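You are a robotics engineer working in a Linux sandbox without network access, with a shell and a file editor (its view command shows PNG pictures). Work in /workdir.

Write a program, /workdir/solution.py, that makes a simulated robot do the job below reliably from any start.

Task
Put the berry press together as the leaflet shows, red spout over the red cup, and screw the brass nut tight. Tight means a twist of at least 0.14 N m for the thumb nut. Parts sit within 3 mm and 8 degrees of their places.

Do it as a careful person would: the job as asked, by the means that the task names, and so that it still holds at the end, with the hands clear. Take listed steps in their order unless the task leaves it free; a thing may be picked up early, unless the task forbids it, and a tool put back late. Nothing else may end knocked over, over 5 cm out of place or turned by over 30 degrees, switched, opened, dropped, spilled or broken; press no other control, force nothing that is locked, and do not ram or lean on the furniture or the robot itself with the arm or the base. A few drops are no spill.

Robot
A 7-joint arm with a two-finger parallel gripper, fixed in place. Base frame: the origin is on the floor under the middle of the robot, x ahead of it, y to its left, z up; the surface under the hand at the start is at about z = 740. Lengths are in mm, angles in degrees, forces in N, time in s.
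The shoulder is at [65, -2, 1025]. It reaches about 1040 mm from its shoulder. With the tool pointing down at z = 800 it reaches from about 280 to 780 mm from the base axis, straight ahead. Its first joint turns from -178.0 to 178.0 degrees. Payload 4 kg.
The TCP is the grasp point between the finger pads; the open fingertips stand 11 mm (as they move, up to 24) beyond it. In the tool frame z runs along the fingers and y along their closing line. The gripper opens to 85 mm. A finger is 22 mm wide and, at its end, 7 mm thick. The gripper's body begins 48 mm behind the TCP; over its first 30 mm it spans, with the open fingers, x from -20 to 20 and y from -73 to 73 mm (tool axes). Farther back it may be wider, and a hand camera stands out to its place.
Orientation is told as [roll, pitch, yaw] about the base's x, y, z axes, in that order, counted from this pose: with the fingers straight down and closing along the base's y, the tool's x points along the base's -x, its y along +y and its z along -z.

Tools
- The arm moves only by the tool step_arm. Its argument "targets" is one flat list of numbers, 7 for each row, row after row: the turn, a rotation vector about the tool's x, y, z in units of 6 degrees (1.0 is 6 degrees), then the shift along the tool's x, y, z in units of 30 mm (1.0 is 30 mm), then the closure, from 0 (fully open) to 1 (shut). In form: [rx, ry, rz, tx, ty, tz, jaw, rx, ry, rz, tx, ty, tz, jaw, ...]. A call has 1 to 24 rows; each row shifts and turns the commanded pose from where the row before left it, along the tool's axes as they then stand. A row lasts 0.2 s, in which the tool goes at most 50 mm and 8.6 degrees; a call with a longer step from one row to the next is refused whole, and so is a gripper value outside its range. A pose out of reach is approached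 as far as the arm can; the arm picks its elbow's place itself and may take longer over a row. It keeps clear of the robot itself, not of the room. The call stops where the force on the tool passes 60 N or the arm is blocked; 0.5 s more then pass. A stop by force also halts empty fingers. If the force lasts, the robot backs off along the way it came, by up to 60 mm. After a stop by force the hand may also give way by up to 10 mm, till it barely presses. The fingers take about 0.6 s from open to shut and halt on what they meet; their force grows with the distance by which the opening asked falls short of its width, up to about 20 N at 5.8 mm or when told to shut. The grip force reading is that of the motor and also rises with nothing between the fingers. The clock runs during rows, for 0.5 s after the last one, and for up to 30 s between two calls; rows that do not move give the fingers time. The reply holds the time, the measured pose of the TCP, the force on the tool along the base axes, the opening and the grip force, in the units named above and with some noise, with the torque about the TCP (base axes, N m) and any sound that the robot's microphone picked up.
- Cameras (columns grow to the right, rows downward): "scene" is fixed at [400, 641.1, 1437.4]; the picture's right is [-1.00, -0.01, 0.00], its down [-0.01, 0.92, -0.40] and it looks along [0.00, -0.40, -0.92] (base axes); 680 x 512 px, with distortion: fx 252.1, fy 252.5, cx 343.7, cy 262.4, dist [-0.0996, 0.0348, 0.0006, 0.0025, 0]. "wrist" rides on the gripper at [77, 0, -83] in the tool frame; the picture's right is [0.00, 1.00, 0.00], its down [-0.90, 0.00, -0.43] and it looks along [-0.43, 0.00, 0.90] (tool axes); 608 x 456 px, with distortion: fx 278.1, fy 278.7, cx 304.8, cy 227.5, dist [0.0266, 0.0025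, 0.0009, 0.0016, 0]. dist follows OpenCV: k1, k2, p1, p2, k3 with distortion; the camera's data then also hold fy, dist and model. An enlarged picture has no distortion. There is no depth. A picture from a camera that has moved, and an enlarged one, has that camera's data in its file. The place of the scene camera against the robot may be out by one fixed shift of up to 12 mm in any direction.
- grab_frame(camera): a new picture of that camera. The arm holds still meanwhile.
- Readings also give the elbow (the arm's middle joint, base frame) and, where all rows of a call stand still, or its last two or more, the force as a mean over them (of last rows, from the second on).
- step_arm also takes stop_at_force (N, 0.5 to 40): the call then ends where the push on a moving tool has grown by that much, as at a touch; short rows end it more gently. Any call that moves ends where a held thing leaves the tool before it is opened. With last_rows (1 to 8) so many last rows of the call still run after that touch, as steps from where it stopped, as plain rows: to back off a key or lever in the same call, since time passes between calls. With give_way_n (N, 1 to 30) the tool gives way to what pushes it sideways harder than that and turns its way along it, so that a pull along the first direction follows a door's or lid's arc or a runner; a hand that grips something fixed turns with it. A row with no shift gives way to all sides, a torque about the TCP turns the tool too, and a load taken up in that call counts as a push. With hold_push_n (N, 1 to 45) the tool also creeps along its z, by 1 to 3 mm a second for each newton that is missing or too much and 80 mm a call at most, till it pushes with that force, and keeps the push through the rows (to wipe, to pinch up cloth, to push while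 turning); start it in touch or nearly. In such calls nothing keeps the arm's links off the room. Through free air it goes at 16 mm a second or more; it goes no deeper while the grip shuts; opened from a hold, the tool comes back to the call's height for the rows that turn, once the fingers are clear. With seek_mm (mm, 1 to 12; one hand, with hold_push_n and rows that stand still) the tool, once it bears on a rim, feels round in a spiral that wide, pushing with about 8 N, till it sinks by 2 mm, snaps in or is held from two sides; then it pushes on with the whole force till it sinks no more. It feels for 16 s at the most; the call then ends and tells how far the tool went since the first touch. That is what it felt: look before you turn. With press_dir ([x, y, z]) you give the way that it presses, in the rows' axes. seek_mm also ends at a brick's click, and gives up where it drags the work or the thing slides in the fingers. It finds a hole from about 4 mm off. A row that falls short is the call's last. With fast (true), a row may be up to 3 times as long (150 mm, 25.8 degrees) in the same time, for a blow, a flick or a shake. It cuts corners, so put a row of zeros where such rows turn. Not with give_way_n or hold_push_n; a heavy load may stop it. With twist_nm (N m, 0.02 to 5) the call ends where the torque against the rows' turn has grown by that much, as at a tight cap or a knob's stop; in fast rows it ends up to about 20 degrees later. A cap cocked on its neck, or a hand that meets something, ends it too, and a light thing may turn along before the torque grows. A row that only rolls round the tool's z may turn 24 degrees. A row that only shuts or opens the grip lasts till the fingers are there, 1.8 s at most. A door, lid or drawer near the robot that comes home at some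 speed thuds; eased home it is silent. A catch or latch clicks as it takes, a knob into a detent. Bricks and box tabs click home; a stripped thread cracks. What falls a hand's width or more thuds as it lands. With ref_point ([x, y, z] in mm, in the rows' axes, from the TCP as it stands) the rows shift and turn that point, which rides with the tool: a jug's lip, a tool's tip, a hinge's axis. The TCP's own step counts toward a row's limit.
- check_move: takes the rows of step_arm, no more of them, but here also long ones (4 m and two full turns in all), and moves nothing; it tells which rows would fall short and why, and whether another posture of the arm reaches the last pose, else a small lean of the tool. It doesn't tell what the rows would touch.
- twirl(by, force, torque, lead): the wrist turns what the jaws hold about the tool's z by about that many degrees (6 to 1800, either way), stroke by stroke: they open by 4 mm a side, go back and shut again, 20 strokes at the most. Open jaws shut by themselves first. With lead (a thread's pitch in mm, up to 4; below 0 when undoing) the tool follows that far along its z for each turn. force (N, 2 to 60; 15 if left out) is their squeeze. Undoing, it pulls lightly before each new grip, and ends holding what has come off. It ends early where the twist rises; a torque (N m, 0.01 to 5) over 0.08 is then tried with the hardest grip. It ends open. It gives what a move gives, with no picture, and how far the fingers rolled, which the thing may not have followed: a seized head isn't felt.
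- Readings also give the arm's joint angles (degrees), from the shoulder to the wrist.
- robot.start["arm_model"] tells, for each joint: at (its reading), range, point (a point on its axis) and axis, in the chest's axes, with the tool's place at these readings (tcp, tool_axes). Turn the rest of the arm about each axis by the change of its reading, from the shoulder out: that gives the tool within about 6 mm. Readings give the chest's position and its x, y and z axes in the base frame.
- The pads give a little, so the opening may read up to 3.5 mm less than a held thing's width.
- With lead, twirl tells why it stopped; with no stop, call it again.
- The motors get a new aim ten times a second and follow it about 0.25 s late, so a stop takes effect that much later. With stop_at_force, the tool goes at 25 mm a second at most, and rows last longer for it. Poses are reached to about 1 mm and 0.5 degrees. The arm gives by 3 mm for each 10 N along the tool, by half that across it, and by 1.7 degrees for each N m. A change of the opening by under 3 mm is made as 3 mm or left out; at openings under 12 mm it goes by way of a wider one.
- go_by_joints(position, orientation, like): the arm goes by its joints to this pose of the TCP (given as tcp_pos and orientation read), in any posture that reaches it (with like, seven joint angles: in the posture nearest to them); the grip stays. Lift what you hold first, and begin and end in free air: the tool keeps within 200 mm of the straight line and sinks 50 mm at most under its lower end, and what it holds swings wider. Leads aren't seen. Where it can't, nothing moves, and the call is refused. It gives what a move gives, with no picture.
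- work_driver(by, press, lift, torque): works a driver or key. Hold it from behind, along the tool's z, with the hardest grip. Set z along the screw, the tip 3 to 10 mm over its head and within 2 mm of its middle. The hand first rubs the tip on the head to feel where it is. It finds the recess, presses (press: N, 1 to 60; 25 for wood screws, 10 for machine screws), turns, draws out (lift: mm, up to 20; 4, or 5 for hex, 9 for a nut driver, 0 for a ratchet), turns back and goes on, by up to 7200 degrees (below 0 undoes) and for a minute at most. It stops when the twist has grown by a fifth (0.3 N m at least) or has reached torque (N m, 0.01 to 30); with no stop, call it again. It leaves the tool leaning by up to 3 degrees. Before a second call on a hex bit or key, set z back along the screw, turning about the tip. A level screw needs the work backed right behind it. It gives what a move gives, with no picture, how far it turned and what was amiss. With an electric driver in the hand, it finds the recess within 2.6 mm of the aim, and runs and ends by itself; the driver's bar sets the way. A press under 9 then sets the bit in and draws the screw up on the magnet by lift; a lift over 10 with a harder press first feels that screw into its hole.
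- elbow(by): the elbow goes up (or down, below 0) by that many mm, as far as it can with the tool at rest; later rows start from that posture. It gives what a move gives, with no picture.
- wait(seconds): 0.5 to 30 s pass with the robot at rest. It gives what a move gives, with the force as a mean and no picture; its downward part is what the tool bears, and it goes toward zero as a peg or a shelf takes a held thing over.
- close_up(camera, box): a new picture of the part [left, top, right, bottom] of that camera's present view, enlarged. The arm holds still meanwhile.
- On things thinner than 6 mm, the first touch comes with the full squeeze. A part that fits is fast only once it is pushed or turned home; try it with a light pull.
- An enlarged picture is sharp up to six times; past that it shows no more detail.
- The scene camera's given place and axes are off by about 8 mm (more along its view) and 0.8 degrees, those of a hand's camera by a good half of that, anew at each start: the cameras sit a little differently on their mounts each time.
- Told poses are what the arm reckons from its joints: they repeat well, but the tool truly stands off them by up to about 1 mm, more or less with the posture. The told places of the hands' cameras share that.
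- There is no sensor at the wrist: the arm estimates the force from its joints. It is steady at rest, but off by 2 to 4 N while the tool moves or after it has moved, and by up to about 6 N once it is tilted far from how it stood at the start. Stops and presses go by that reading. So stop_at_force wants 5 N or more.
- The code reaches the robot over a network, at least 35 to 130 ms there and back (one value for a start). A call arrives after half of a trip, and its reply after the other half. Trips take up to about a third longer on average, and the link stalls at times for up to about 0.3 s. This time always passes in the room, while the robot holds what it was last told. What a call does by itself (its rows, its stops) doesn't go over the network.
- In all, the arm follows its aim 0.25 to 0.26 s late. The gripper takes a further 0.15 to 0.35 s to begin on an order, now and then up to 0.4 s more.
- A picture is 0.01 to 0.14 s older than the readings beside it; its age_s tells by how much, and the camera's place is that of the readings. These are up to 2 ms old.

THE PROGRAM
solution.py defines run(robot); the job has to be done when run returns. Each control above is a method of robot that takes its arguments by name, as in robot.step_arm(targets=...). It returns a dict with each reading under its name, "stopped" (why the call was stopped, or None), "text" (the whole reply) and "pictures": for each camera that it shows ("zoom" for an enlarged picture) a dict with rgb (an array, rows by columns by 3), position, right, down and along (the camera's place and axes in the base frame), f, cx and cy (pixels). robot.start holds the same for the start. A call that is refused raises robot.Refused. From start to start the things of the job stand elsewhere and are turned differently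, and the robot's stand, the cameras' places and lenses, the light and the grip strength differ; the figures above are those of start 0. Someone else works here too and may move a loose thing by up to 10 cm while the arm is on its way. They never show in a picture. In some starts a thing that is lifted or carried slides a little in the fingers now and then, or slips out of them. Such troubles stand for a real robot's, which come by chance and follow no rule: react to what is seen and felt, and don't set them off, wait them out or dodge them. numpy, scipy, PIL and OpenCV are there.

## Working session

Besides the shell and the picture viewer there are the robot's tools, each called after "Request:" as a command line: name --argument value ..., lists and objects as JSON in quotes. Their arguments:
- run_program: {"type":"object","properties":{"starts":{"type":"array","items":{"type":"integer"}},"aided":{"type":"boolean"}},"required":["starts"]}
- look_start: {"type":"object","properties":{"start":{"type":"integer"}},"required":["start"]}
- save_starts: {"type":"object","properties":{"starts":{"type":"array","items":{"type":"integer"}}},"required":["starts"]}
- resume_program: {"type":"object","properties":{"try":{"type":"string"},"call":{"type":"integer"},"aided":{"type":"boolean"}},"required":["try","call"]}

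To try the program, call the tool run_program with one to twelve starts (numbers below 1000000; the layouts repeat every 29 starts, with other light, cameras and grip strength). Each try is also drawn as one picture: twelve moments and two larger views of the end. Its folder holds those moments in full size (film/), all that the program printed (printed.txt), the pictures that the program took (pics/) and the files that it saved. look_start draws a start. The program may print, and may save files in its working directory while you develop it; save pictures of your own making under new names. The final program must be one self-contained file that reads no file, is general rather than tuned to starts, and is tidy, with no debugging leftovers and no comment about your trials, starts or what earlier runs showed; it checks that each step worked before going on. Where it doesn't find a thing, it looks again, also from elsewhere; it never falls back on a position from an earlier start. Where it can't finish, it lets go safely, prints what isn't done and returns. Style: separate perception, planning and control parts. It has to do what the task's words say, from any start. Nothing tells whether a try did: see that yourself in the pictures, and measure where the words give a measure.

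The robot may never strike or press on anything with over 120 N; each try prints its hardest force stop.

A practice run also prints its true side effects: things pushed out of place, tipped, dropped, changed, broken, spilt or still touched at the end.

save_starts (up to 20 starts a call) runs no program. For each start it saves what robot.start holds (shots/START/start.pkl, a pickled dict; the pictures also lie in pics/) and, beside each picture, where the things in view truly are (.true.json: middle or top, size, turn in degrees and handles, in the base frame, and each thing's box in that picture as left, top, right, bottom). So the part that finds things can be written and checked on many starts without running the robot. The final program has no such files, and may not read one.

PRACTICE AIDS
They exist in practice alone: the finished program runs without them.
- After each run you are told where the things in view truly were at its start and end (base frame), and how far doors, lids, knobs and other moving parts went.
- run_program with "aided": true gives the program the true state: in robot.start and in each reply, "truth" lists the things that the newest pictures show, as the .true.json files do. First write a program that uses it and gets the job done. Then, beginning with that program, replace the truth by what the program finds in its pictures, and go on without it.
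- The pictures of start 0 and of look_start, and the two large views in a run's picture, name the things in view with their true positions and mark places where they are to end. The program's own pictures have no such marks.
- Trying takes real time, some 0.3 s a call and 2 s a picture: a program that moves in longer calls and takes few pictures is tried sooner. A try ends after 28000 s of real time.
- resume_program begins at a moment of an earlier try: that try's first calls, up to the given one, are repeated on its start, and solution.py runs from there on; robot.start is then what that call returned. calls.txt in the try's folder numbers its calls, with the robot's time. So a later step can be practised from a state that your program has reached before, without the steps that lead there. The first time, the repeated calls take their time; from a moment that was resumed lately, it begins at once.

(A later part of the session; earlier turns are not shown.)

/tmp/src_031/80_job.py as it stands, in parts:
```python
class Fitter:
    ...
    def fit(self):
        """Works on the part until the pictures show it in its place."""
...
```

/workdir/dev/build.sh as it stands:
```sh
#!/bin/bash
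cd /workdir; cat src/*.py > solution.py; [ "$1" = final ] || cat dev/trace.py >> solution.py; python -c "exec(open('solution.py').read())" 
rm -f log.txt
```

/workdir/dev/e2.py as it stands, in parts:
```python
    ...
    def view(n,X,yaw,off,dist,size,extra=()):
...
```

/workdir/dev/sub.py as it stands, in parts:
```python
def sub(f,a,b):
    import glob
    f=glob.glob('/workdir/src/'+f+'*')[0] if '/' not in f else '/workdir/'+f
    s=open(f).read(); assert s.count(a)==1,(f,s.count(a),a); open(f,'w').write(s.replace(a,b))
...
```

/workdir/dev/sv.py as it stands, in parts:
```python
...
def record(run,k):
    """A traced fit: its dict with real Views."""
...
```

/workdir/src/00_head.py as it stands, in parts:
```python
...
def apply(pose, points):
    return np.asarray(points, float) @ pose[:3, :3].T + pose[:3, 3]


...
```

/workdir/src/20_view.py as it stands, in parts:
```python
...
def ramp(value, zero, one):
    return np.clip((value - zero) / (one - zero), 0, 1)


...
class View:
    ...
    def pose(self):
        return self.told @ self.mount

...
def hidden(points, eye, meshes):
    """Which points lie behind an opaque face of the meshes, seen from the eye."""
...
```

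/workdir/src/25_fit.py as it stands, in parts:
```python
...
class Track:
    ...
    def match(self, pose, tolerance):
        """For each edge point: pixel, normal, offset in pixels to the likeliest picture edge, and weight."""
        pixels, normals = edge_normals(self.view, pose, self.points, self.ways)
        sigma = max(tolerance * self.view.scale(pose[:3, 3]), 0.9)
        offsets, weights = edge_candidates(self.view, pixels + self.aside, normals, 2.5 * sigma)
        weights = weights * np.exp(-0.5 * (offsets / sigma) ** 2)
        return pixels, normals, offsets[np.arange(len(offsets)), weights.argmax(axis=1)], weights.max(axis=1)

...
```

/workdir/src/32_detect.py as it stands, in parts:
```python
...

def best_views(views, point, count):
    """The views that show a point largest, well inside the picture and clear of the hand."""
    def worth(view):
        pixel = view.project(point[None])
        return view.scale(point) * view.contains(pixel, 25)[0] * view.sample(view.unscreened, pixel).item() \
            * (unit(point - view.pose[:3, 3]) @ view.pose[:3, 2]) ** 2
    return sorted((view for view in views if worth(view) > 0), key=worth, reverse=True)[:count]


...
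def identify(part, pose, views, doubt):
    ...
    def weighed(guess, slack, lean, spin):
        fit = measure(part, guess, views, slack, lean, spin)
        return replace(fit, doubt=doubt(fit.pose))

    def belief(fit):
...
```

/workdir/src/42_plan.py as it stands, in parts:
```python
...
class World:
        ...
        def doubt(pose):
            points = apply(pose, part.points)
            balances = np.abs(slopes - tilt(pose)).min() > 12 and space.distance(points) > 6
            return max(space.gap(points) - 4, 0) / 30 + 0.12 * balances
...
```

```bash
cd /workdir && cat > dev/v2.py <<'EOF'
exec(open('/workdir/dev/sv.py').read())
import re,collections
def exposure(part, pose, views):
    points = apply(pose, part.points[::len(part.points) // 60 + 1])
    return max(1 - hidden(points, view.pose[:3, 3], view.screens).mean() for view in views)
R=collections.defaultdict(list)
for run in sys.argv[1:]:
    for l in open(f'/workdir/runs/{run}/log.txt'):
        m=re.match(r'\[\d+\] o(\d+) inspect (\w+).* s([\d.]+) c([\d.]+).*err\(([^)]*)\)',l)
        if not m or float(m[3])<0.55: continue
        e=np.linalg.norm([float(x) for x in m[5].split()]); d=record(run,int(m[1]))
        x=exposure(d['part'],d['fit'],d['views'])
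        if x<0.8: R[('FALSE' if e>8 else 'true',m[2])].append(round(float(x),2))
print(dict(R))
EOF
OMP_NUM_THREADS=1 python dev/v2.py 037_start152 037_start146 036_start133 036_start134 036_start135 036_start136 & OMP_NUM_THREADS=1 python dev/v2.py 037_start157 037_start162 036_start137 036_start138 036_start154 034_start120; wait
```

```text
{('FALSE', 'nut'): [0.07, 0.5, 0.09]}
{('FALSE', 'crank'): [0.03, 0.03, 0.12, 0.08, 0.0, 0.07, 0.35, 0.63, 0.65, 0.63, 0.62, 0.55, 0.58], ('FALSE', 'nut'): [0.15]}
```

```bash
cd /workdir && python - <<'EOF'
exec(open('/workdir/dev/sub.py').read())
sub('32', '''def best_views(''', '''def exposure(part, pose, views):
    """The share of the part that no other known thing hides, in the view that shows most of it."""
    points = apply(pose, part.points[::len(part.points) // 60 + 1])
    return max(1 - hidden(points, view.pose[:3, 3], view.screens).mean() for view in views)


def best_views(''')
sub('32', "        return replace(fit, doubt=doubt(fit.pose))\n", "        return replace(fit, score=fit.score * ramp(exposure(part, fit.pose, views), 0.1, 0.6), doubt=doubt(fit.pose))\n")
EOF
awk 'length>120 {print FILENAME":"FNR": "$0}' src/*.py; grep -l Traceback runs/02[4-9]*/log.txt runs/03*/log.txt; cat src/70_scout.py | sed -n 1,75p
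```

```text
runs/027_start1/log.txt
runs/027_start11/log.txt


# ======================================================================================
# The job
# ======================================================================================

class Scout:
    """Moves the camera about to find and measure things, and keeps the world up to date."""

    # For each picture of the survey: bearing from the foot's, radius, and the hand's facing and lean.
    STATIONS = ((32, 690, 40, 18), (18, 600, -75, 35), (0, 700, 0, 14), (-18, 560, 75, 35),
                (-30, 640, -45, 15), (-33, 420, 15, 30), (0, 420, 0, 30), (33, 470, 0, 30))

    def __init__(self, arm, world):
        self.arm, self.reach, self.world, self.eyes = arm, arm.reach, world, Eyes(arm)
        self.sightings, self.confirmed = {}, set()

    def travel(self, goal, opening=85):
        """Takes the empty hand up, round and down to the goal. From a start beside the mast it can't rise first."""
        arm, level = self.arm, self.world.travel_level
        up, over = (self.reach.overhead(pose, level) for pose in (arm.aim, goal))
        is_hemmed_in = not self.world.poses and arm.joints[0] > self.reach.MAST_LIMIT and arm.aim[2, 3] > level - 100
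        if separation(arm.aim, up)[0] > 5 and not is_hemmed_in:
            arm.go([up])
        if abs(opening - arm.opening) > 2:
            arm.jaws(opening)
        arm.swing(over)
        arm.go([goal])

    def tour(self, stations):
        """Pauses at each of the stations that the arm can get to."""
        for station in stations:
            with suppress(Mishap):
                self.travel(self.reach.overhead(station, 0))
                yield station

    def wide_views(self, stations):
        return (self.eyes.look() for _ in self.tour(stations))

    def find_foot(self):
        """A rough pose of the press's foot, from a pan across the table."""
        level, start, fits = self.world.travel_level + 20, self.reach.bearing(self.arm.tool), []
        pan = dict.fromkeys(np.clip(start + np.array([0, -45, 45, -90, 90]), -110, self.reach.MAST_LIMIT - 4))
        for view in self.wide_views(self.reach.polar(angle, 480, level) @ hand(0, 30) for angle in pan):
            centre = self.reach.polar(self.reach.bearing(view.pose), 650, self.world.table)[:3, 3]
            fits += detect(FOOT, Volume([view], centre, 420), [view])
            if any(fit.quality > LIKELY for fit in fits):
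                break
        if not fits:
            raise Impasse("the press's foot is nowhere to be seen")
        return best_of(fits).pose

    def survey(self, foot):
        """Looks at the table round the foot from all sides and notes the loose parts and what else stands there."""
        middle, world = self.reach.bearing(foot), self.world
        views = list(self.wide_views(self.reach.polar(middle + aside, radius, world.travel_level) @ hand(facing, lean)
                                     for aside, radius, facing, lean in self.STATIONS))
        if len(views) < 3:
            raise Impasse("the arm can't move over the table")
        if not world.poses:
            self.eyes.mount[:] = calibrate(views, self.eyes.camera)
        centre = self.reach.polar(middle, self.reach.radius(foot) - 80, world.table)[:3, 3]
        volume = Volume(views, centre, 520)
        for part in (FOOT, *PLACES):
            if part not in world.fitted:
                self.sightings[part] = fits = detect(part, volume, views)
                best, rival = ([fit.quality for fit in fits] + [0, 0])[:2]
                if fits:
                    world.note(part, fits[0].pose)
                self.confirmed.discard(part)
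                if best > max(rival + 0.15, LIKELY):
                    self.confirmed.add(part)
        for view in views:
            view.screens += [part.mesh.at(world.poses[part]) for part in self.confirmed]
        for fit in detect(BOARD, volume, views)[:1]:
```

```bash
cd /workdir && grep -A30 Traceback runs/027_start1/log.txt | tail -5 | cut -c1-160; dev/build.sh final; cp solution.py /tmp/final_038.py; rm -rf /tmp/src_038; cp -r src /tmp/src_038; grep -n "#" solution.py | grep -v "=====" | cut -c1-150; grep -n -i "start\b\|trial\|run \|debug\|truth\|open(" solution.py | cut -c1-140
```

```text
  File "solution.py", line 1744, in carry
    landmark, pose = (SQUARE, self.world.poses[SQUARE]) if self.part is CRANK else (ROD, self.world.poses[FOOT])
                              ~~~~~~~~~~~~~~~~^^^^^^^^
KeyError: <<run_path>.Part object at 0x7fdf8c3c9b80>

21:# Geometry
333:# Perception
703:# Grades of a fit's quality, and the turns under which a part looks nearly the same.
811:    pose = twist(untwist(pose))  # keeps rounding errors from growing from fit to fit
904:        if part is SIEVE:  # its band fits from either end
931:# Planning
1409:# Where each part belongs in the foot's frame, in the leaflet's order, and the heights at which it may catch.
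1436:    fall = 4 if part is CRANK else max(gates)  # the crank cants and jams unless it is well on the square
1548:# Control
1698:# The job
1704:    # For each picture of the survey: bearing from the foot's, radius, and the hand's facing and lean.
1854:    # The shifts and turns with which a part that catches is tried again.
2024:                fallen = at_height(pose, self.world.table - 200)  # noting lifts it onto the table
146:    """The surface through closed loops that run anticlockwise and rise along its outside."""
283:    for start, end, width in (((0, y + 8, tip - 42), (0, y + 26, tip - 51), 14), ((0, y + 26, tip - 51), knuckle, 14),
285:        way = np.array(end, float) - start
287:        finger += link.at(frame(start) @ turn(X, -np.degrees(np.arctan2(way[1], way[2]))))
644:    return max((refine_pose(mesh, start, views, anchor, spread) for start in starts), key=lambda fit: fit.score)
945:    def __init__(self, start):
946:        model = start["arm_model"]
947:        chest = frame(start["chest position"], np.array(start["chest axes"], float).T)
953:        self.tool = tool_pose(start)
1008:    def swing(self, start, goal):
1010:        count = int(np.abs(goal - start).max() / 2.5) + 2
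1011:        return [self.forward(joints)[0] for joints in np.linspace(start, goal, count)]
1359:    def best_put(self, releases, grip, held, failed=(), limit=np.inf, suits=lambda seat: True, start=None):
1362:        A part that stays on the rod has to get there straight from the tool's pose `start`."""
1368:            if start is not None and self.reach.track([between(start, tool, k / 6) for k in range(7)]) is None:
1374:        turning = 0 if start is None else 4 * np.linalg.norm((tools - start)[:, :3, :3], axis=(1, 2)) ** 2
1391:                                     start=tool if slides else None, **options)
1396:    def route(self, start, joints, goal, load):
1397:        """The lowest poses over start and goal between which the arm swings the `load` points clear of all else."""
1400:                        for pose in (start, goal))
1401:            postures = self.reach.track([between(start, up, k / 6) for k in range(7)], joints), self.reach.posture(over)
1563:        self.robot, self.reading = robot, robot.start
1564:        self.reach = Kinematics(robot.start)
1645:            start, way = self.aim, (goal - self.aim)[:3, 3]
1649:                share = np.clip((self.tool - start)[:3, 3] @ way / (way @ way + 1e-6), -1, 1)
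1650:                self.aim = frame(start[:3, 3] + share * way, self.tool[:3, :3])
1651:            if attempt and separation(start, self.aim)[0] < 1.5:
1671:        self.lens = View(arm.robot.start["pictures"]["wrist"], self.mount)
1713:        """Takes the empty hand up, round and down to the goal. From a start beside the mast it can't rise first."""
1736:        level, start, fits = self.world.travel_level + 20, self.reach.bearing(self.arm.tool), []
1737:        pan = dict.fromkeys(np.clip(start + np.array([0, -45, 45, -90, 90]), -110, self.reach.MAST_LIMIT - 4))
1957:            start = self.arm.aim @ self.held
1958:            self.arm.go([self.hold_at(between(start, over, k / 12)) for k in range(1, 13)])
```

```bash
cd /workdir; cmp solution.py /tmp/final_038.py && echo same; wc solution.py; python -c "import ast;ast.parse(open('solution.py').read())"; ls
```

```text
same
  2109  12623 103697 solution.py
dev
pics
runs
shots
solution.py
src
start0
view
```

Request:
run_program --starts '[23,24,25,26,27,28]'

```text
start 23: the program ran to its end; ended at 1319 s after 517 calls; force stops 0; side effects: none; picture: runs/038_start23/film.png
truly, at the start (base frame, mm): berry press foot middle [419.0, 593.0, 854.0], turned -44.0 degrees; pulp cup middle [277.0, 531.0, 769.0], turned 94.0 degrees; juice cup middle [325.0, 311.0, 769.0], turned 152.0 degrees; press bowl middle [288.0, 834.0, 773.0], turned -154.0 degrees; cone sieve middle [155.0, 658.0, 774.0], turned 86.0 degrees; auger middle [366.0, 399.0, 794.0], turned -64.0 degrees; hopper middle [567.0, 403.0, 755.0], turned -2.0 degrees; berry press crank middle [58.0, 597.0, 762.0], turned 128.0 degrees; thumb nut middle [417.0, 204.0, 749.0], turned 165.0 degrees; drying board middle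 [479.0, 263.0, 763.0], turned -45.0 degrees; egg box lid middle [630.0, -35.0, 814.0], turned to -0.0 degrees (shut 0.0, open 150.0); egg box middle [629.0, -35.0, 773.0], turned 145.0 degrees
truly, at the end (base frame, mm): berry press foot middle [419.0, 593.0, 854.0], turned -44.0 degrees; pulp cup middle [355.0, 655.0, 785.0], turned 99.0 degrees; juice cup middle [485.0, 531.0, 785.0], turned 123.0 degrees; press bowl middle [240.0, 503.0, 773.0], turned 118.0 degrees; cone sieve middle [148.0, 650.0, 774.0], turned 95.0 degrees; auger middle [366.0, 399.0, 794.0], turned -64.0 degrees; hopper middle [567.0, 403.0, 755.0], turned -2.0 degrees; berry press crank middle [58.0, 597.0, 762.0], turned 128.0 degrees; thumb nut middle [417.0, 204.0, 749.0], turned 165.0 degrees; drying board middle [479.0, 263.0, 763.0], turned -45.0 degrees
truly, parts that move: egg box lid turns from 0 (shut) to 150 (open) degrees: -0 at the start, -0 to -0 on the way, -0 at the end
Not done: the bowl could not be fitted: the arm stopped short: stopped in row 7: the held thing left the tool; the commanded pose is now the measured one. Still to fit: bowl, sieve, auger, hopper, crank, nut; the nut is not known to be tight.

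start 24: the program ran to its end; ended at 1106 s after 519 calls; force stops 0; side effects: none; picture: runs/038_start24/film.png
truly, at the start (base frame, mm): berry press foot middle [590.0, 194.0, 854.0], turned 84.0 degrees; pulp cup middle [368.0, 346.0, 769.0], turned -171.0 degrees; juice cup middle [424.0, 136.0, 769.0], turned -161.0 degrees; press bowl middle [496.0, 444.0, 773.0], turned 98.0 degrees; cone sieve middle [368.0, 491.0, 774.0], turned -101.0 degrees; auger middle [336.0, 163.0, 794.0], turned -75.0 degrees; hopper middle [572.0, -113.0, 755.0], turned -147.0 degrees; berry press crank middle [442.0, 250.0, 762.0], turned 138.0 degrees; thumb nut middle [356.0, -97.0, 749.0], turned -160.0 degrees; green hood middle [470.0, 590.0, 765.0], turned -90.0 degrees; orange feeding bottle middle [590.0, 585.0, 799.0], turned -90.0 degrees; orange screw ring middle [465.0, 680.0, 750.0], turned -90.0 degrees
truly, at the end (base frame, mm): berry press foot middle [591.0, 194.0, 854.0], turned 84.0 degrees; pulp cup middle [581.0, 104.0, 785.0], turned 138.0 degrees; juice cup middle [601.0, 283.0, 785.0], turned 42.0 degrees; press bowl middle [590.0, 193.0, 857.0], turned 83.0 degrees; cone sieve middle [590.0, 194.0, 874.0], turned 148.0 degrees; auger middle [591.0, 194.0, 898.0], turned -112.0 degrees; hopper middle [590.0, 194.0, 916.0], turned -109.0 degrees; berry press crank middle [550.0, 209.0, 957.0], turned 158.0 degrees; thumb nut middle [591.0, 194.0, 964.0], turned -47.0 degrees; leaflet middle [798.0, 164.0, 873.0], turned -88.0 degrees; orange feeding bottle middle [590.0, 585.0, 799.0], turned -90.0 degrees; green hood middle [470.0, 590.0, 765.0], turned -90.0 degrees
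truly, parts that move: egg box lid turns from 0 (shut) to 150 (open) degrees: -0 at the start, -0 to -0 on the way, -0 at the end
The press is put together and its nut is tight.

start 25: the program ran to its end; ended at 952 s after 485 calls; force stops 0; side effects: none; picture: runs/038_start25/film.png
truly, at the start (base frame, mm): berry press foot middle [329.0, 657.0, 854.0], turned -36.0 degrees; pulp cup middle [154.0, 623.0, 769.0], turned -160.0 degrees; juice cup middle [305.0, 421.0, 769.0], turned -153.0 degrees; press bowl middle [130.0, 817.0, 773.0], turned -38.0 degrees; cone sieve middle [38.0, 711.0, 774.0], turned 124.0 degrees; auger middle [429.0, 414.0, 806.0], turned -45.0 degrees; hopper middle [551.0, 525.0, 755.0], turned -46.0 degrees; berry press crank middle [228.0, 538.0, 762.0], turned 38.0 degrees; thumb nut middle [525.0, 342.0, 749.0], turned 46.0 degrees; egg box lid middle [594.0, 71.0, 814.0], turned to -0.0 degrees (shut 0.0, open 150.0); egg box middle [594.0, 71.0, 773.0], turned 145.0 degrees; drying board middle [445.0, 398.0, 763.0], turned -45.0 degrees
truly, at the end (base frame, mm): berry press foot middle [329.0, 658.0, 854.0], turned -36.0 degrees; pulp cup middle [257.0, 711.0, 785.0], turned 119.0 degrees; juice cup middle [402.0, 604.0, 785.0], turned -69.0 degrees; press bowl middle [329.0, 659.0, 857.0], turned -36.0 degrees; cone sieve middle [329.0, 658.0, 874.0], turned 40.0 degrees; auger middle [329.0, 658.0, 898.0], turned 9.0 degrees; hopper middle [330.0, 658.0, 916.0], turned -6.0 degrees; berry press crank middle [371.0, 665.0, 957.0], turned 9.0 degrees; thumb nut middle [329.0, 658.0, 964.0], turned 25.0 degrees; drying board middle [445.0, 399.0, 763.0], turned -45.0 degrees; leaflet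 middle [492.0, 848.0, 873.0], turned -44.0 degrees
truly, parts that move: egg box lid turns from 0 (shut) to 150 (open) degrees: -0 at the start, -0 to -0 on the way, -0 at the end
The press is put together and its nut is tight.

start 26: the program ran to its end; ended at 1065 s after 512 calls; force stops 0; side effects: none; picture: runs/038_start26/film.png
truly, at the start (base frame, mm): berry press foot middle [379.0, 612.0, 854.0], turned -52.0 degrees; pulp cup middle [171.0, 557.0, 769.0], turned 36.0 degrees; juice cup middle [366.0, 419.0, 769.0], turned -167.0 degrees; press bowl middle [199.0, 746.0, 773.0], turned 43.0 degrees; cone sieve middle [95.0, 625.0, 774.0], turned 41.0 degrees; auger middle [405.0, 221.0, 794.0], turned -46.0 degrees; hopper middle [541.0, 410.0, 755.0], turned 131.0 degrees; berry press crank middle [287.0, 468.0, 762.0], turned -133.0 degrees; thumb nut middle [301.0, 297.0, 749.0], turned -150.0 degrees; green hood middle [-14.0, 820.0, 765.0], turned -45.0 degrees
truly, at the end (base frame, mm): berry press foot middle [379.0, 612.0, 854.0], turned -51.0 degrees; pulp cup middle [322.0, 683.0, 785.0], turned -75.0 degrees; juice cup middle [435.0, 541.0, 785.0], turned 142.0 degrees; press bowl middle [377.0, 613.0, 857.0], turned -51.0 degrees; cone sieve middle [378.0, 611.0, 874.0], turned -55.0 degrees; auger middle [379.0, 612.0, 898.0], turned -72.0 degrees; hopper middle [378.0, 612.0, 916.0], turned 169.0 degrees; berry press crank middle [393.0, 571.0, 958.0], turned -72.0 degrees; thumb nut middle [379.0, 612.0, 964.0], turned 99.0 degrees; leaflet middle [512.0, 753.0, 873.0], turned -44.0 degrees; drying board middle [444.0, 298.0, 763.0], turned -45.0 degrees
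truly, parts that move: egg box lid turns from 0 (shut) to 150 (open) degrees: -0 at the start, -0 to -0 on the way, -0 at the end
The press is put together and its nut is tight.

start 27: the program ran to its end; ended at 1127 s after 543 calls; force stops 0; side effects: none; picture: runs/038_start27/film.png
truly, at the start (base frame, mm): berry press foot middle [480.0, 469.0, 854.0], turned -60.0 degrees; pulp cup middle [324.0, 425.0, 769.0], turned -49.0 degrees; juice cup middle [631.0, 214.0, 769.0], turned -132.0 degrees; press bowl middle [324.0, 673.0, 773.0], turned 131.0 degrees; cone sieve middle [198.0, 525.0, 774.0], turned -136.0 degrees; auger middle [532.0, 237.0, 806.0], turned -107.0 degrees; hopper middle [693.0, 318.0, 755.0], turned 143.0 degrees; berry press crank middle [372.0, 303.0, 762.0], turned -86.0 degrees; thumb nut middle [544.0, 100.0, 749.0], turned -175.0 degrees; drying board middle [550.0, 192.0, 763.0], turned -45.0 degrees; egg box lid middle [700.0, -106.0, 814.0], turned to -0.0 degrees (shut 0.0, open 150.0); egg box middle [700.0, -106.0, 773.0], turned 145.0 degrees
truly, at the end (base frame, mm): berry press foot middle [480.0, 469.0, 854.0], turned -60.0 degrees; pulp cup middle [435.0, 547.0, 785.0], turned -154.0 degrees; juice cup middle [525.0, 391.0, 785.0], turned -117.0 degrees; press bowl middle [479.0, 470.0, 857.0], turned -60.0 degrees; cone sieve middle [480.0, 469.0, 874.0], turned 164.0 degrees; auger middle [480.0, 469.0, 898.0], turned -47.0 degrees; hopper middle [479.0, 468.0, 916.0], turned 172.0 degrees; berry press crank middle [448.0, 439.0, 957.0], turned -137.0 degrees; thumb nut middle [480.0, 469.0, 964.0], turned -163.0 degrees; leaflet middle [656.0, 612.0, 873.0], turned -46.0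 degrees; drying board middle [550.0, 192.0, 763.0], turned -45.0 degrees
truly, parts that move: egg box lid turns from 0 (shut) to 150 (open) degrees: -0 at the start, -0 to -0 on the way, -0 at the end
The press is put together and its nut is tight.

start 28: the program ran to its end; ended at 1063 s after 499 calls; force stops 0; side effects: none; picture: runs/038_start28/film.png
truly, at the start (base frame, mm): berry press foot middle [347.0, 496.0, 854.0], turned -38.0 degrees; pulp cup middle [257.0, 343.0, 769.0], turned -157.0 degrees; juice cup middle [161.0, 374.0, 769.0], turned -132.0 degrees; press bowl middle [221.0, 738.0, 773.0], turned 114.0 degrees; cone sieve middle [123.0, 641.0, 774.0], turned 137.0 degrees; auger middle [355.0, 174.0, 794.0], turned -117.0 degrees; hopper middle [550.0, 312.0, 755.0], turned 96.0 degrees; berry press crank middle [178.0, 466.0, 762.0], turned -28.0 degrees; thumb nut middle [288.0, 248.0, 749.0], turned 128.0 degrees
truly, at the end (base frame, mm): berry press foot middle [346.0, 496.0, 854.0], turned -38.0 degrees; pulp cup middle [275.0, 552.0, 785.0], turned 104.0 degrees; juice cup middle [417.0, 441.0, 785.0], turned 178.0 degrees; press bowl middle [345.0, 496.0, 857.0], turned -40.0 degrees; cone sieve middle [346.0, 496.0, 874.0], turned 37.0 degrees; auger middle [347.0, 496.0, 898.0], turned -174.0 degrees; hopper middle [346.0, 496.0, 916.0], turned 134.0 degrees; berry press crank middle [351.0, 453.0, 957.0], turned -84.0 degrees; thumb nut middle [346.0, 496.0, 964.0], turned -143.0 degrees; leaflet middle [598.0, 604.0, 873.0], turned -45.0 degrees; drying board middle [369.0, 258.0, 763.0], turned -47.0 degrees
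truly, parts that move: egg box lid turns from 0 (shut) to 150 (open) degrees: -0 at the start, -0 to -0 on the way, -0 at the end
The press is put together and its nut is tight.
```

```bash
cd /workdir; ls runs/038_start23 | head -20; cat runs/038_start23/printed.txt | head -40; wc runs/038_start23/calls.txt; ls runs/038_start23/pics | wc -l
```

```text
calls.txt
film
film.png
pics
printed.txt
solution.py
Not done: the bowl could not be fitted: the arm stopped short: stopped in row 7: the held thing left the tool; the commanded pose is now the measured one. Still to fit: bowl, sieve, auger, hopper, crank, nut; the nut is not known to be tight.
  517  2068 11424 runs/038_start23/calls.txt
278
```

View /workdir/runs/038_start23/film.png

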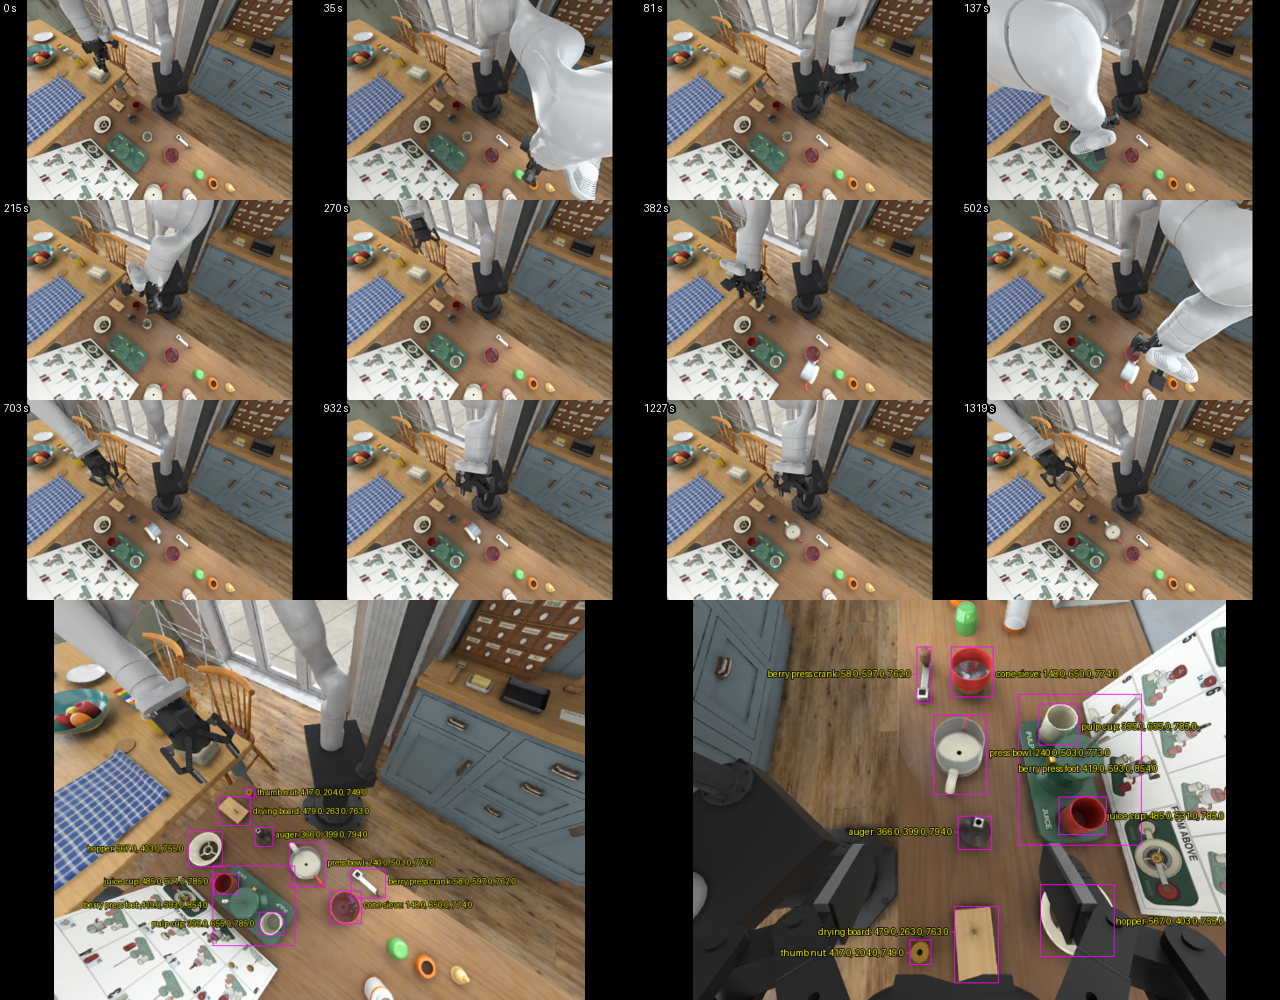

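```bash
cd /workdir; cat src/80_job.py
```

```text
class Fitter:
    """Picks up one part and puts it into its seat."""

    # The shifts and turns with which a part that catches is tried again.
    NUDGES = ((0, 0, 0), (0, 0, 0), (1.3, 0, 3), (-1.3, 0, -3), (0, 1.3, 3), (0, -1.3, -3),
              (1.9, 1.9, 0), (-1.9, -1.9, 0), (1.9, -1.9, 0), (-1.9, 1.9, 0))

    def __init__(self, scout, part):
        self.scout, self.arm, self.reach, self.world, self.part = scout, scout.arm, scout.reach, scout.world, part
        self.plan = self.held = self.origin = self.doubted = None
        self.failed, self.attempts, self.trouble = [], 0, "it wouldn't stay in its place"
        self.seat_in_doubt = self.seat_rechecked = False

    def advance(self):
        """Notes the part as fitted if the pictures show it in its place, and else makes one attempt at that."""
        self.scout.locate(self.part)
        if is_seated(self.world, self.part):
            self.world.fitted.add(self.part)
            self.seat_in_doubt = False
        elif self.seat_in_doubt:
            self.scout.locate_foot()
            self.seat_in_doubt, self.seat_rechecked = False, True
        elif self.attempts == ATTEMPTS:
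            raise Impasse(f"the {self.part.name} could not be fitted: {self.trouble}")
        else:
            self.attempts += 1
            try:
                self.attempt()
            except Mishap as mishap:
                self.trouble = mishap
                self.recover()

    def attempt(self):
        if self.part is CRANK and not self.world.on_rod(self.world.poses[CRANK]):
            self.scout.locate_square()
        self.plan = choose_plan(self.reach, self.world, self.part, self.failed)
        if self.plan is None:
            raise Mishap("there is no safe way to take hold of it")
        self.pick_up()
        self.put_down(self.carry(self.plan.seat), self.plan.drop)

    def approach(self):
        """Closes in on the part, looking on the way whether it is still there; returns its pose.

        One poor view doesn't count against a place that has been confirmed since the last such view."""
        grip, pose = self.plan.grip, self.world.poses[self.part]
        confirmed = self.doubted is not None and self.part.distance(self.doubted, pose) < 4
        self.scout.travel(grip.backed(pose @ inverse(self.plan.held), BACK_OFF), grip.width + 2 * grip.play)
        for back in (BACK_OFF, 28):
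            self.arm.go([grip.backed(pose @ inverse(self.plan.held), back)], 15)
            fit = remeasure(self.part, pose, self.scout.close_view(self.part, pose), 1.5)
            if fit.quality > DOUBTFUL and self.part.distance(fit.pose, pose) < 4.5:
                pose = fit.pose
            elif not confirmed:
                self.doubted = self.world.poses[self.part]
                self.failed.pop()
                self.arm.go([grip.backed(pose @ inverse(self.plan.held), BACK_OFF)], 15)
                raise Mishap("it is no longer where it was")
        return pose

    def pick_up(self):
        """Grips the part and lifts it. The grip counts as failed until the part is seen in the jaws."""
        self.failed.append(self.world.poses[self.part] @ inverse(self.plan.held))
        grip, pose = self.plan.grip, self.approach()
        if not self.arm.feel(pose @ inverse(self.plan.held), 9):
            self.arm.follow([grip.backed(self.arm.aim, BACK_OFF)], 10)
            raise Mishap("the hand met something on its way")
        self.arm.jaws(0)
        if abs(self.arm.opening - grip.width) > 6:
            self.let_go()
            raise Mishap("the jaws didn't close on it as planned")
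        self.held, self.origin = inverse(self.arm.tool) @ pose, pose
        self.arm.go([shift(z=self.world.rise(pose, self.plan.seat.pose)) @ self.arm.aim], 8)
        self.watch()
        self.failed.pop()

    def watch(self):
        """Measures the part in the jaws and returns its pose."""
        view = self.scout.close_view(self.part, self.arm.tool @ self.held, 10)
        tool = self.scout.eyes.tool_at(view)
        fit = follow_in_hand(self.part, tool @ self.held, view, tool)
        if fit.quality < DOUBTFUL or not self.is_holding():
            raise Mishap("it isn't in the jaws as it should be")
        self.held = inverse(tool) @ fit.pose
        return fit.pose

    def is_holding(self):
        return self.held is not None and self.arm.opening > self.plan.grip.width / 2

    def hold_at(self, pose):
        """The tool's pose that puts the held part at this pose."""
        return pose @ inverse(self.held)

    def bring(self, goal):
        """Takes the tool to the goal by a way on which the held part clears everything."""
        load = np.vstack([apply(self.held, self.part.points), hand_points(self.plan.grip.width)])
        up, over = Planner(self.reach, self.world, self.part).route(self.arm.aim, self.arm.joints, goal, load)
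        if separation(self.arm.aim, up)[0] > 5:
            self.arm.go([up])
        self.arm.swing(over)
        self.arm.go([goal])

    def carry(self, seat):
        """Brings the part over its seat; returns the seat as it is seen from there."""
        over, threads = shift(z=seat.entry) @ seat.pose, self.world.on_rod(seat.pose)
        if threads and self.world.on_rod(self.origin):
            start = self.arm.aim @ self.held
            self.arm.go([self.hold_at(between(start, over, k / 12)) for k in range(1, 13)])
            return seat
        goal = shift(z=10) @ self.hold_at(over)
        landmark, owner = (SQUARE, AUGER) if threads and self.part is CRANK else (ROD, FOOT)
        pose = self.world.poses[owner]
        screens = [hand_shape(self.arm.opening)[0], self.part.mesh.at(self.held)]
        station = sighting_pose(self.reach, goal, screens, apply(pose, landmark.middle)) if threads else None
        self.bring(goal if station is None else station)
        self.seat_in_doubt = bool(seat.gates)
        if station is not None:
            seat = replace(seat, pose=self.sight(landmark, pose) @ seat.pose)
        self.watch()
        self.arm.go([shift(z=10 + seat.entry) @ self.hold_at(seat.pose)], 20)
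        return seat

    def sight(self, landmark, pose):
        """The small move of the seat that a close look at the rod's tip or the auger's square calls for.

        Where glare hides that, the foot as a whole still shows whether the press has stayed in its place."""
        screens = [self.part.mesh.at(self.arm.tool @ self.held)] + self.world.meshes(pose, self.part, FOOT)
        for part, expected in ((landmark, pose), (FOOT, self.world.poses[FOOT])):
            view = self.scout.eyes.look(apply(expected, part.points), [] if part is SQUARE else screens)
            fit = remeasure(part, expected, view, 1.2)
            if fit.score > LIKELY and separation(fit.pose, expected)[0] < 3.5:
                return np.eye(4) if part is FOOT else at_height(fit.pose, pose[2, 3]) @ inverse(pose)
        if not self.seat_rechecked:
            raise Mishap(f"the {landmark.name} isn't where it was")
        return np.eye(4)

    def put_down(self, seat, drop):
        """Lowers the part past the heights at which it may catch, then into its seat, and lets go."""
        def lower(pose, height):
            self.arm.feel(self.hold_at(shift(z=height) @ pose))
            return self.watch()[2, 3] < pose[2, 3] + height + 3.2

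        for gate in seat.gates:
            for x, y, yaw in self.NUDGES:
                lower(seat.pose, gate + 6)
                if lower(seat.pose @ shift(x, y) @ turn(Z, 0 if self.part.is_round else yaw), max(gate - 8, drop)):
                    break
            else:
                self.failed.append(self.arm.aim)
                raise Mishap("it catches on the way into its place")
        self.arm.feel(self.hold_at(shift(z=drop - 1) @ seat.pose))
        self.world.note(self.part, seat.pose)
        self.let_go()

    def let_go(self):
        grip = self.plan.grip
        self.held = None
        self.arm.jaws(grip.width + 2 * RELEASE_PLAY)
        self.arm.go([grip.backed(self.arm.aim, BACK_OFF)], 12)

    def recover(self):
        """Frees the hand after a mishap. A part still in the jaws is set down; a lost one is expected below them,
        and it may have struck the cups."""
        if self.held is None:
            return
        self.arm.jaws(0)
        pose = self.arm.tool @ self.held
        with suppress(Mishap):
            if self.is_holding():
                self.world.note(self.part, pose)
                self.set_aside()
            else:
                over_seat = np.linalg.norm((pose - self.plan.seat.pose)[:2, 3]) < 8
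                fallen = at_height(pose, self.world.table - 200)  # noting lifts it onto the table
                self.world.note(self.part, self.plan.seat.pose if over_seat else fallen)
                if BOWL not in self.world.fitted:
                    self.world.fitted -= set(CUPS)
        with suppress(Mishap):
            self.let_go()

    def set_aside(self):
        """Lowers the held part onto a free place on the table, or else onto the place that it came from."""
        planner, seats = Planner(self.reach, self.world, self.part), table_seats(self.world, self.part)
        plan = seats and planner.best_put(planner.releases(seats), self.plan.grip, self.held)
        pose = plan.seat.pose if plan else self.origin
        if self.world.on_rod(self.arm.aim @ self.held):
            self.arm.go([shift(z=self.world.rise(self.arm.aim @ self.held, pose) + 10) @ self.arm.aim], 8)
        if not self.world.on_rod(pose):
            self.bring(shift(z=50) @ self.hold_at(pose))
        self.arm.feel(shift(z=-4) @ self.hold_at(pose))
        self.world.note(self.part, pose)


def assemble(scout):
    """Works on the first part of the leaflet's order that isn't known to be in its place, until there is none."""
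    fitters = [Fitter(scout, part) for part in PLACES]
    while waiting := [fitter for fitter in fitters if fitter.part not in scout.world.fitted]:
        waiting[0].advance()


def screw_down(scout, torque):
    """Screws the nut down in quarter turns about the rod; tells whether it then resists with that torque."""
    arm, world, opening = scout.arm, scout.world, 29 + 2 * RELEASE_PLAY
    height = (inverse(world.poses[FOOT]) @ world.poses[NUT])[2, 3]
    centre, travel = apply(world.poses[NUT], (0, 0, 11.5)), max(height - NUT_HOME, 0)
    stance = screwing_stance(scout.reach, world, centre)
    if stance is None:
        raise Impasse("the hand can't turn the nut where the press stands")
    facing, lean = stance
    scout.travel(nut_hold(centre, facing, lean) @ shift(z=-BACK_OFF), opening)
    try:
        if not arm.feel(nut_hold(centre, facing, lean)):
            raise Mishap("the hand met something on its way to the nut")
        for stroke in range(int(4 * travel / THREAD_PITCH) + 6):
            level = centre - Z * min(stroke * THREAD_PITCH / 4, travel)
            arc = [nut_hold(level, facing + angle, lean) for angle in STROKE]
            arm.go(arc[::-1] if stroke else arc[5::-1])
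            arm.jaws(0)
            arm.follow(arc[1:])
            arm.jaws(opening)
        arm.go(arc[:5:-1])
        return arm.meets_twist(torque)
    finally:
        arm.jaws(opening)
        arm.go([arm.aim @ shift(z=-BACK_OFF)], 12)


def tighten(scout):
    """Turns the nut until it resists and the pictures show it down on the crank."""
    world = scout.world
    for torque in (0.22, 0.22, 0.22, 0.2, 0.18, 0.17):
        resists = False
        with suppress(Mishap):
            resists = screw_down(scout, torque)
        scout.locate(NUT)
        if not world.on_rod(world.poses[NUT]):
            assemble(scout)
            continue
        world.fitted.add(NUT)
        if resists and (inverse(world.poses[FOOT]) @ world.poses[NUT])[2, 3] < NUT_HOME + 3:
            return
    raise Impasse("the nut did not come tight")


def run(robot):
    arm, world = Arm(robot), World(740.0)
    scout = Scout(arm, world)
    try:
        scout.survey(scout.find_foot())
        scout.locate_foot()
        assemble(scout)
        tighten(scout)
        print("The press is put together and its nut is tight.")
    except (Impasse, Mishap) as trouble:
        with suppress(Mishap):
            arm.go([at_height(arm.aim, max(arm.aim[2, 3], world.travel_level))])
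            arm.jaws(85)
        missing = ", ".join(part.name for part in PLACES if part not in world.fitted) or "nothing"
        print(f"Not done: {trouble}. Still to fit: {missing}; the nut is not known to be tight.")
```

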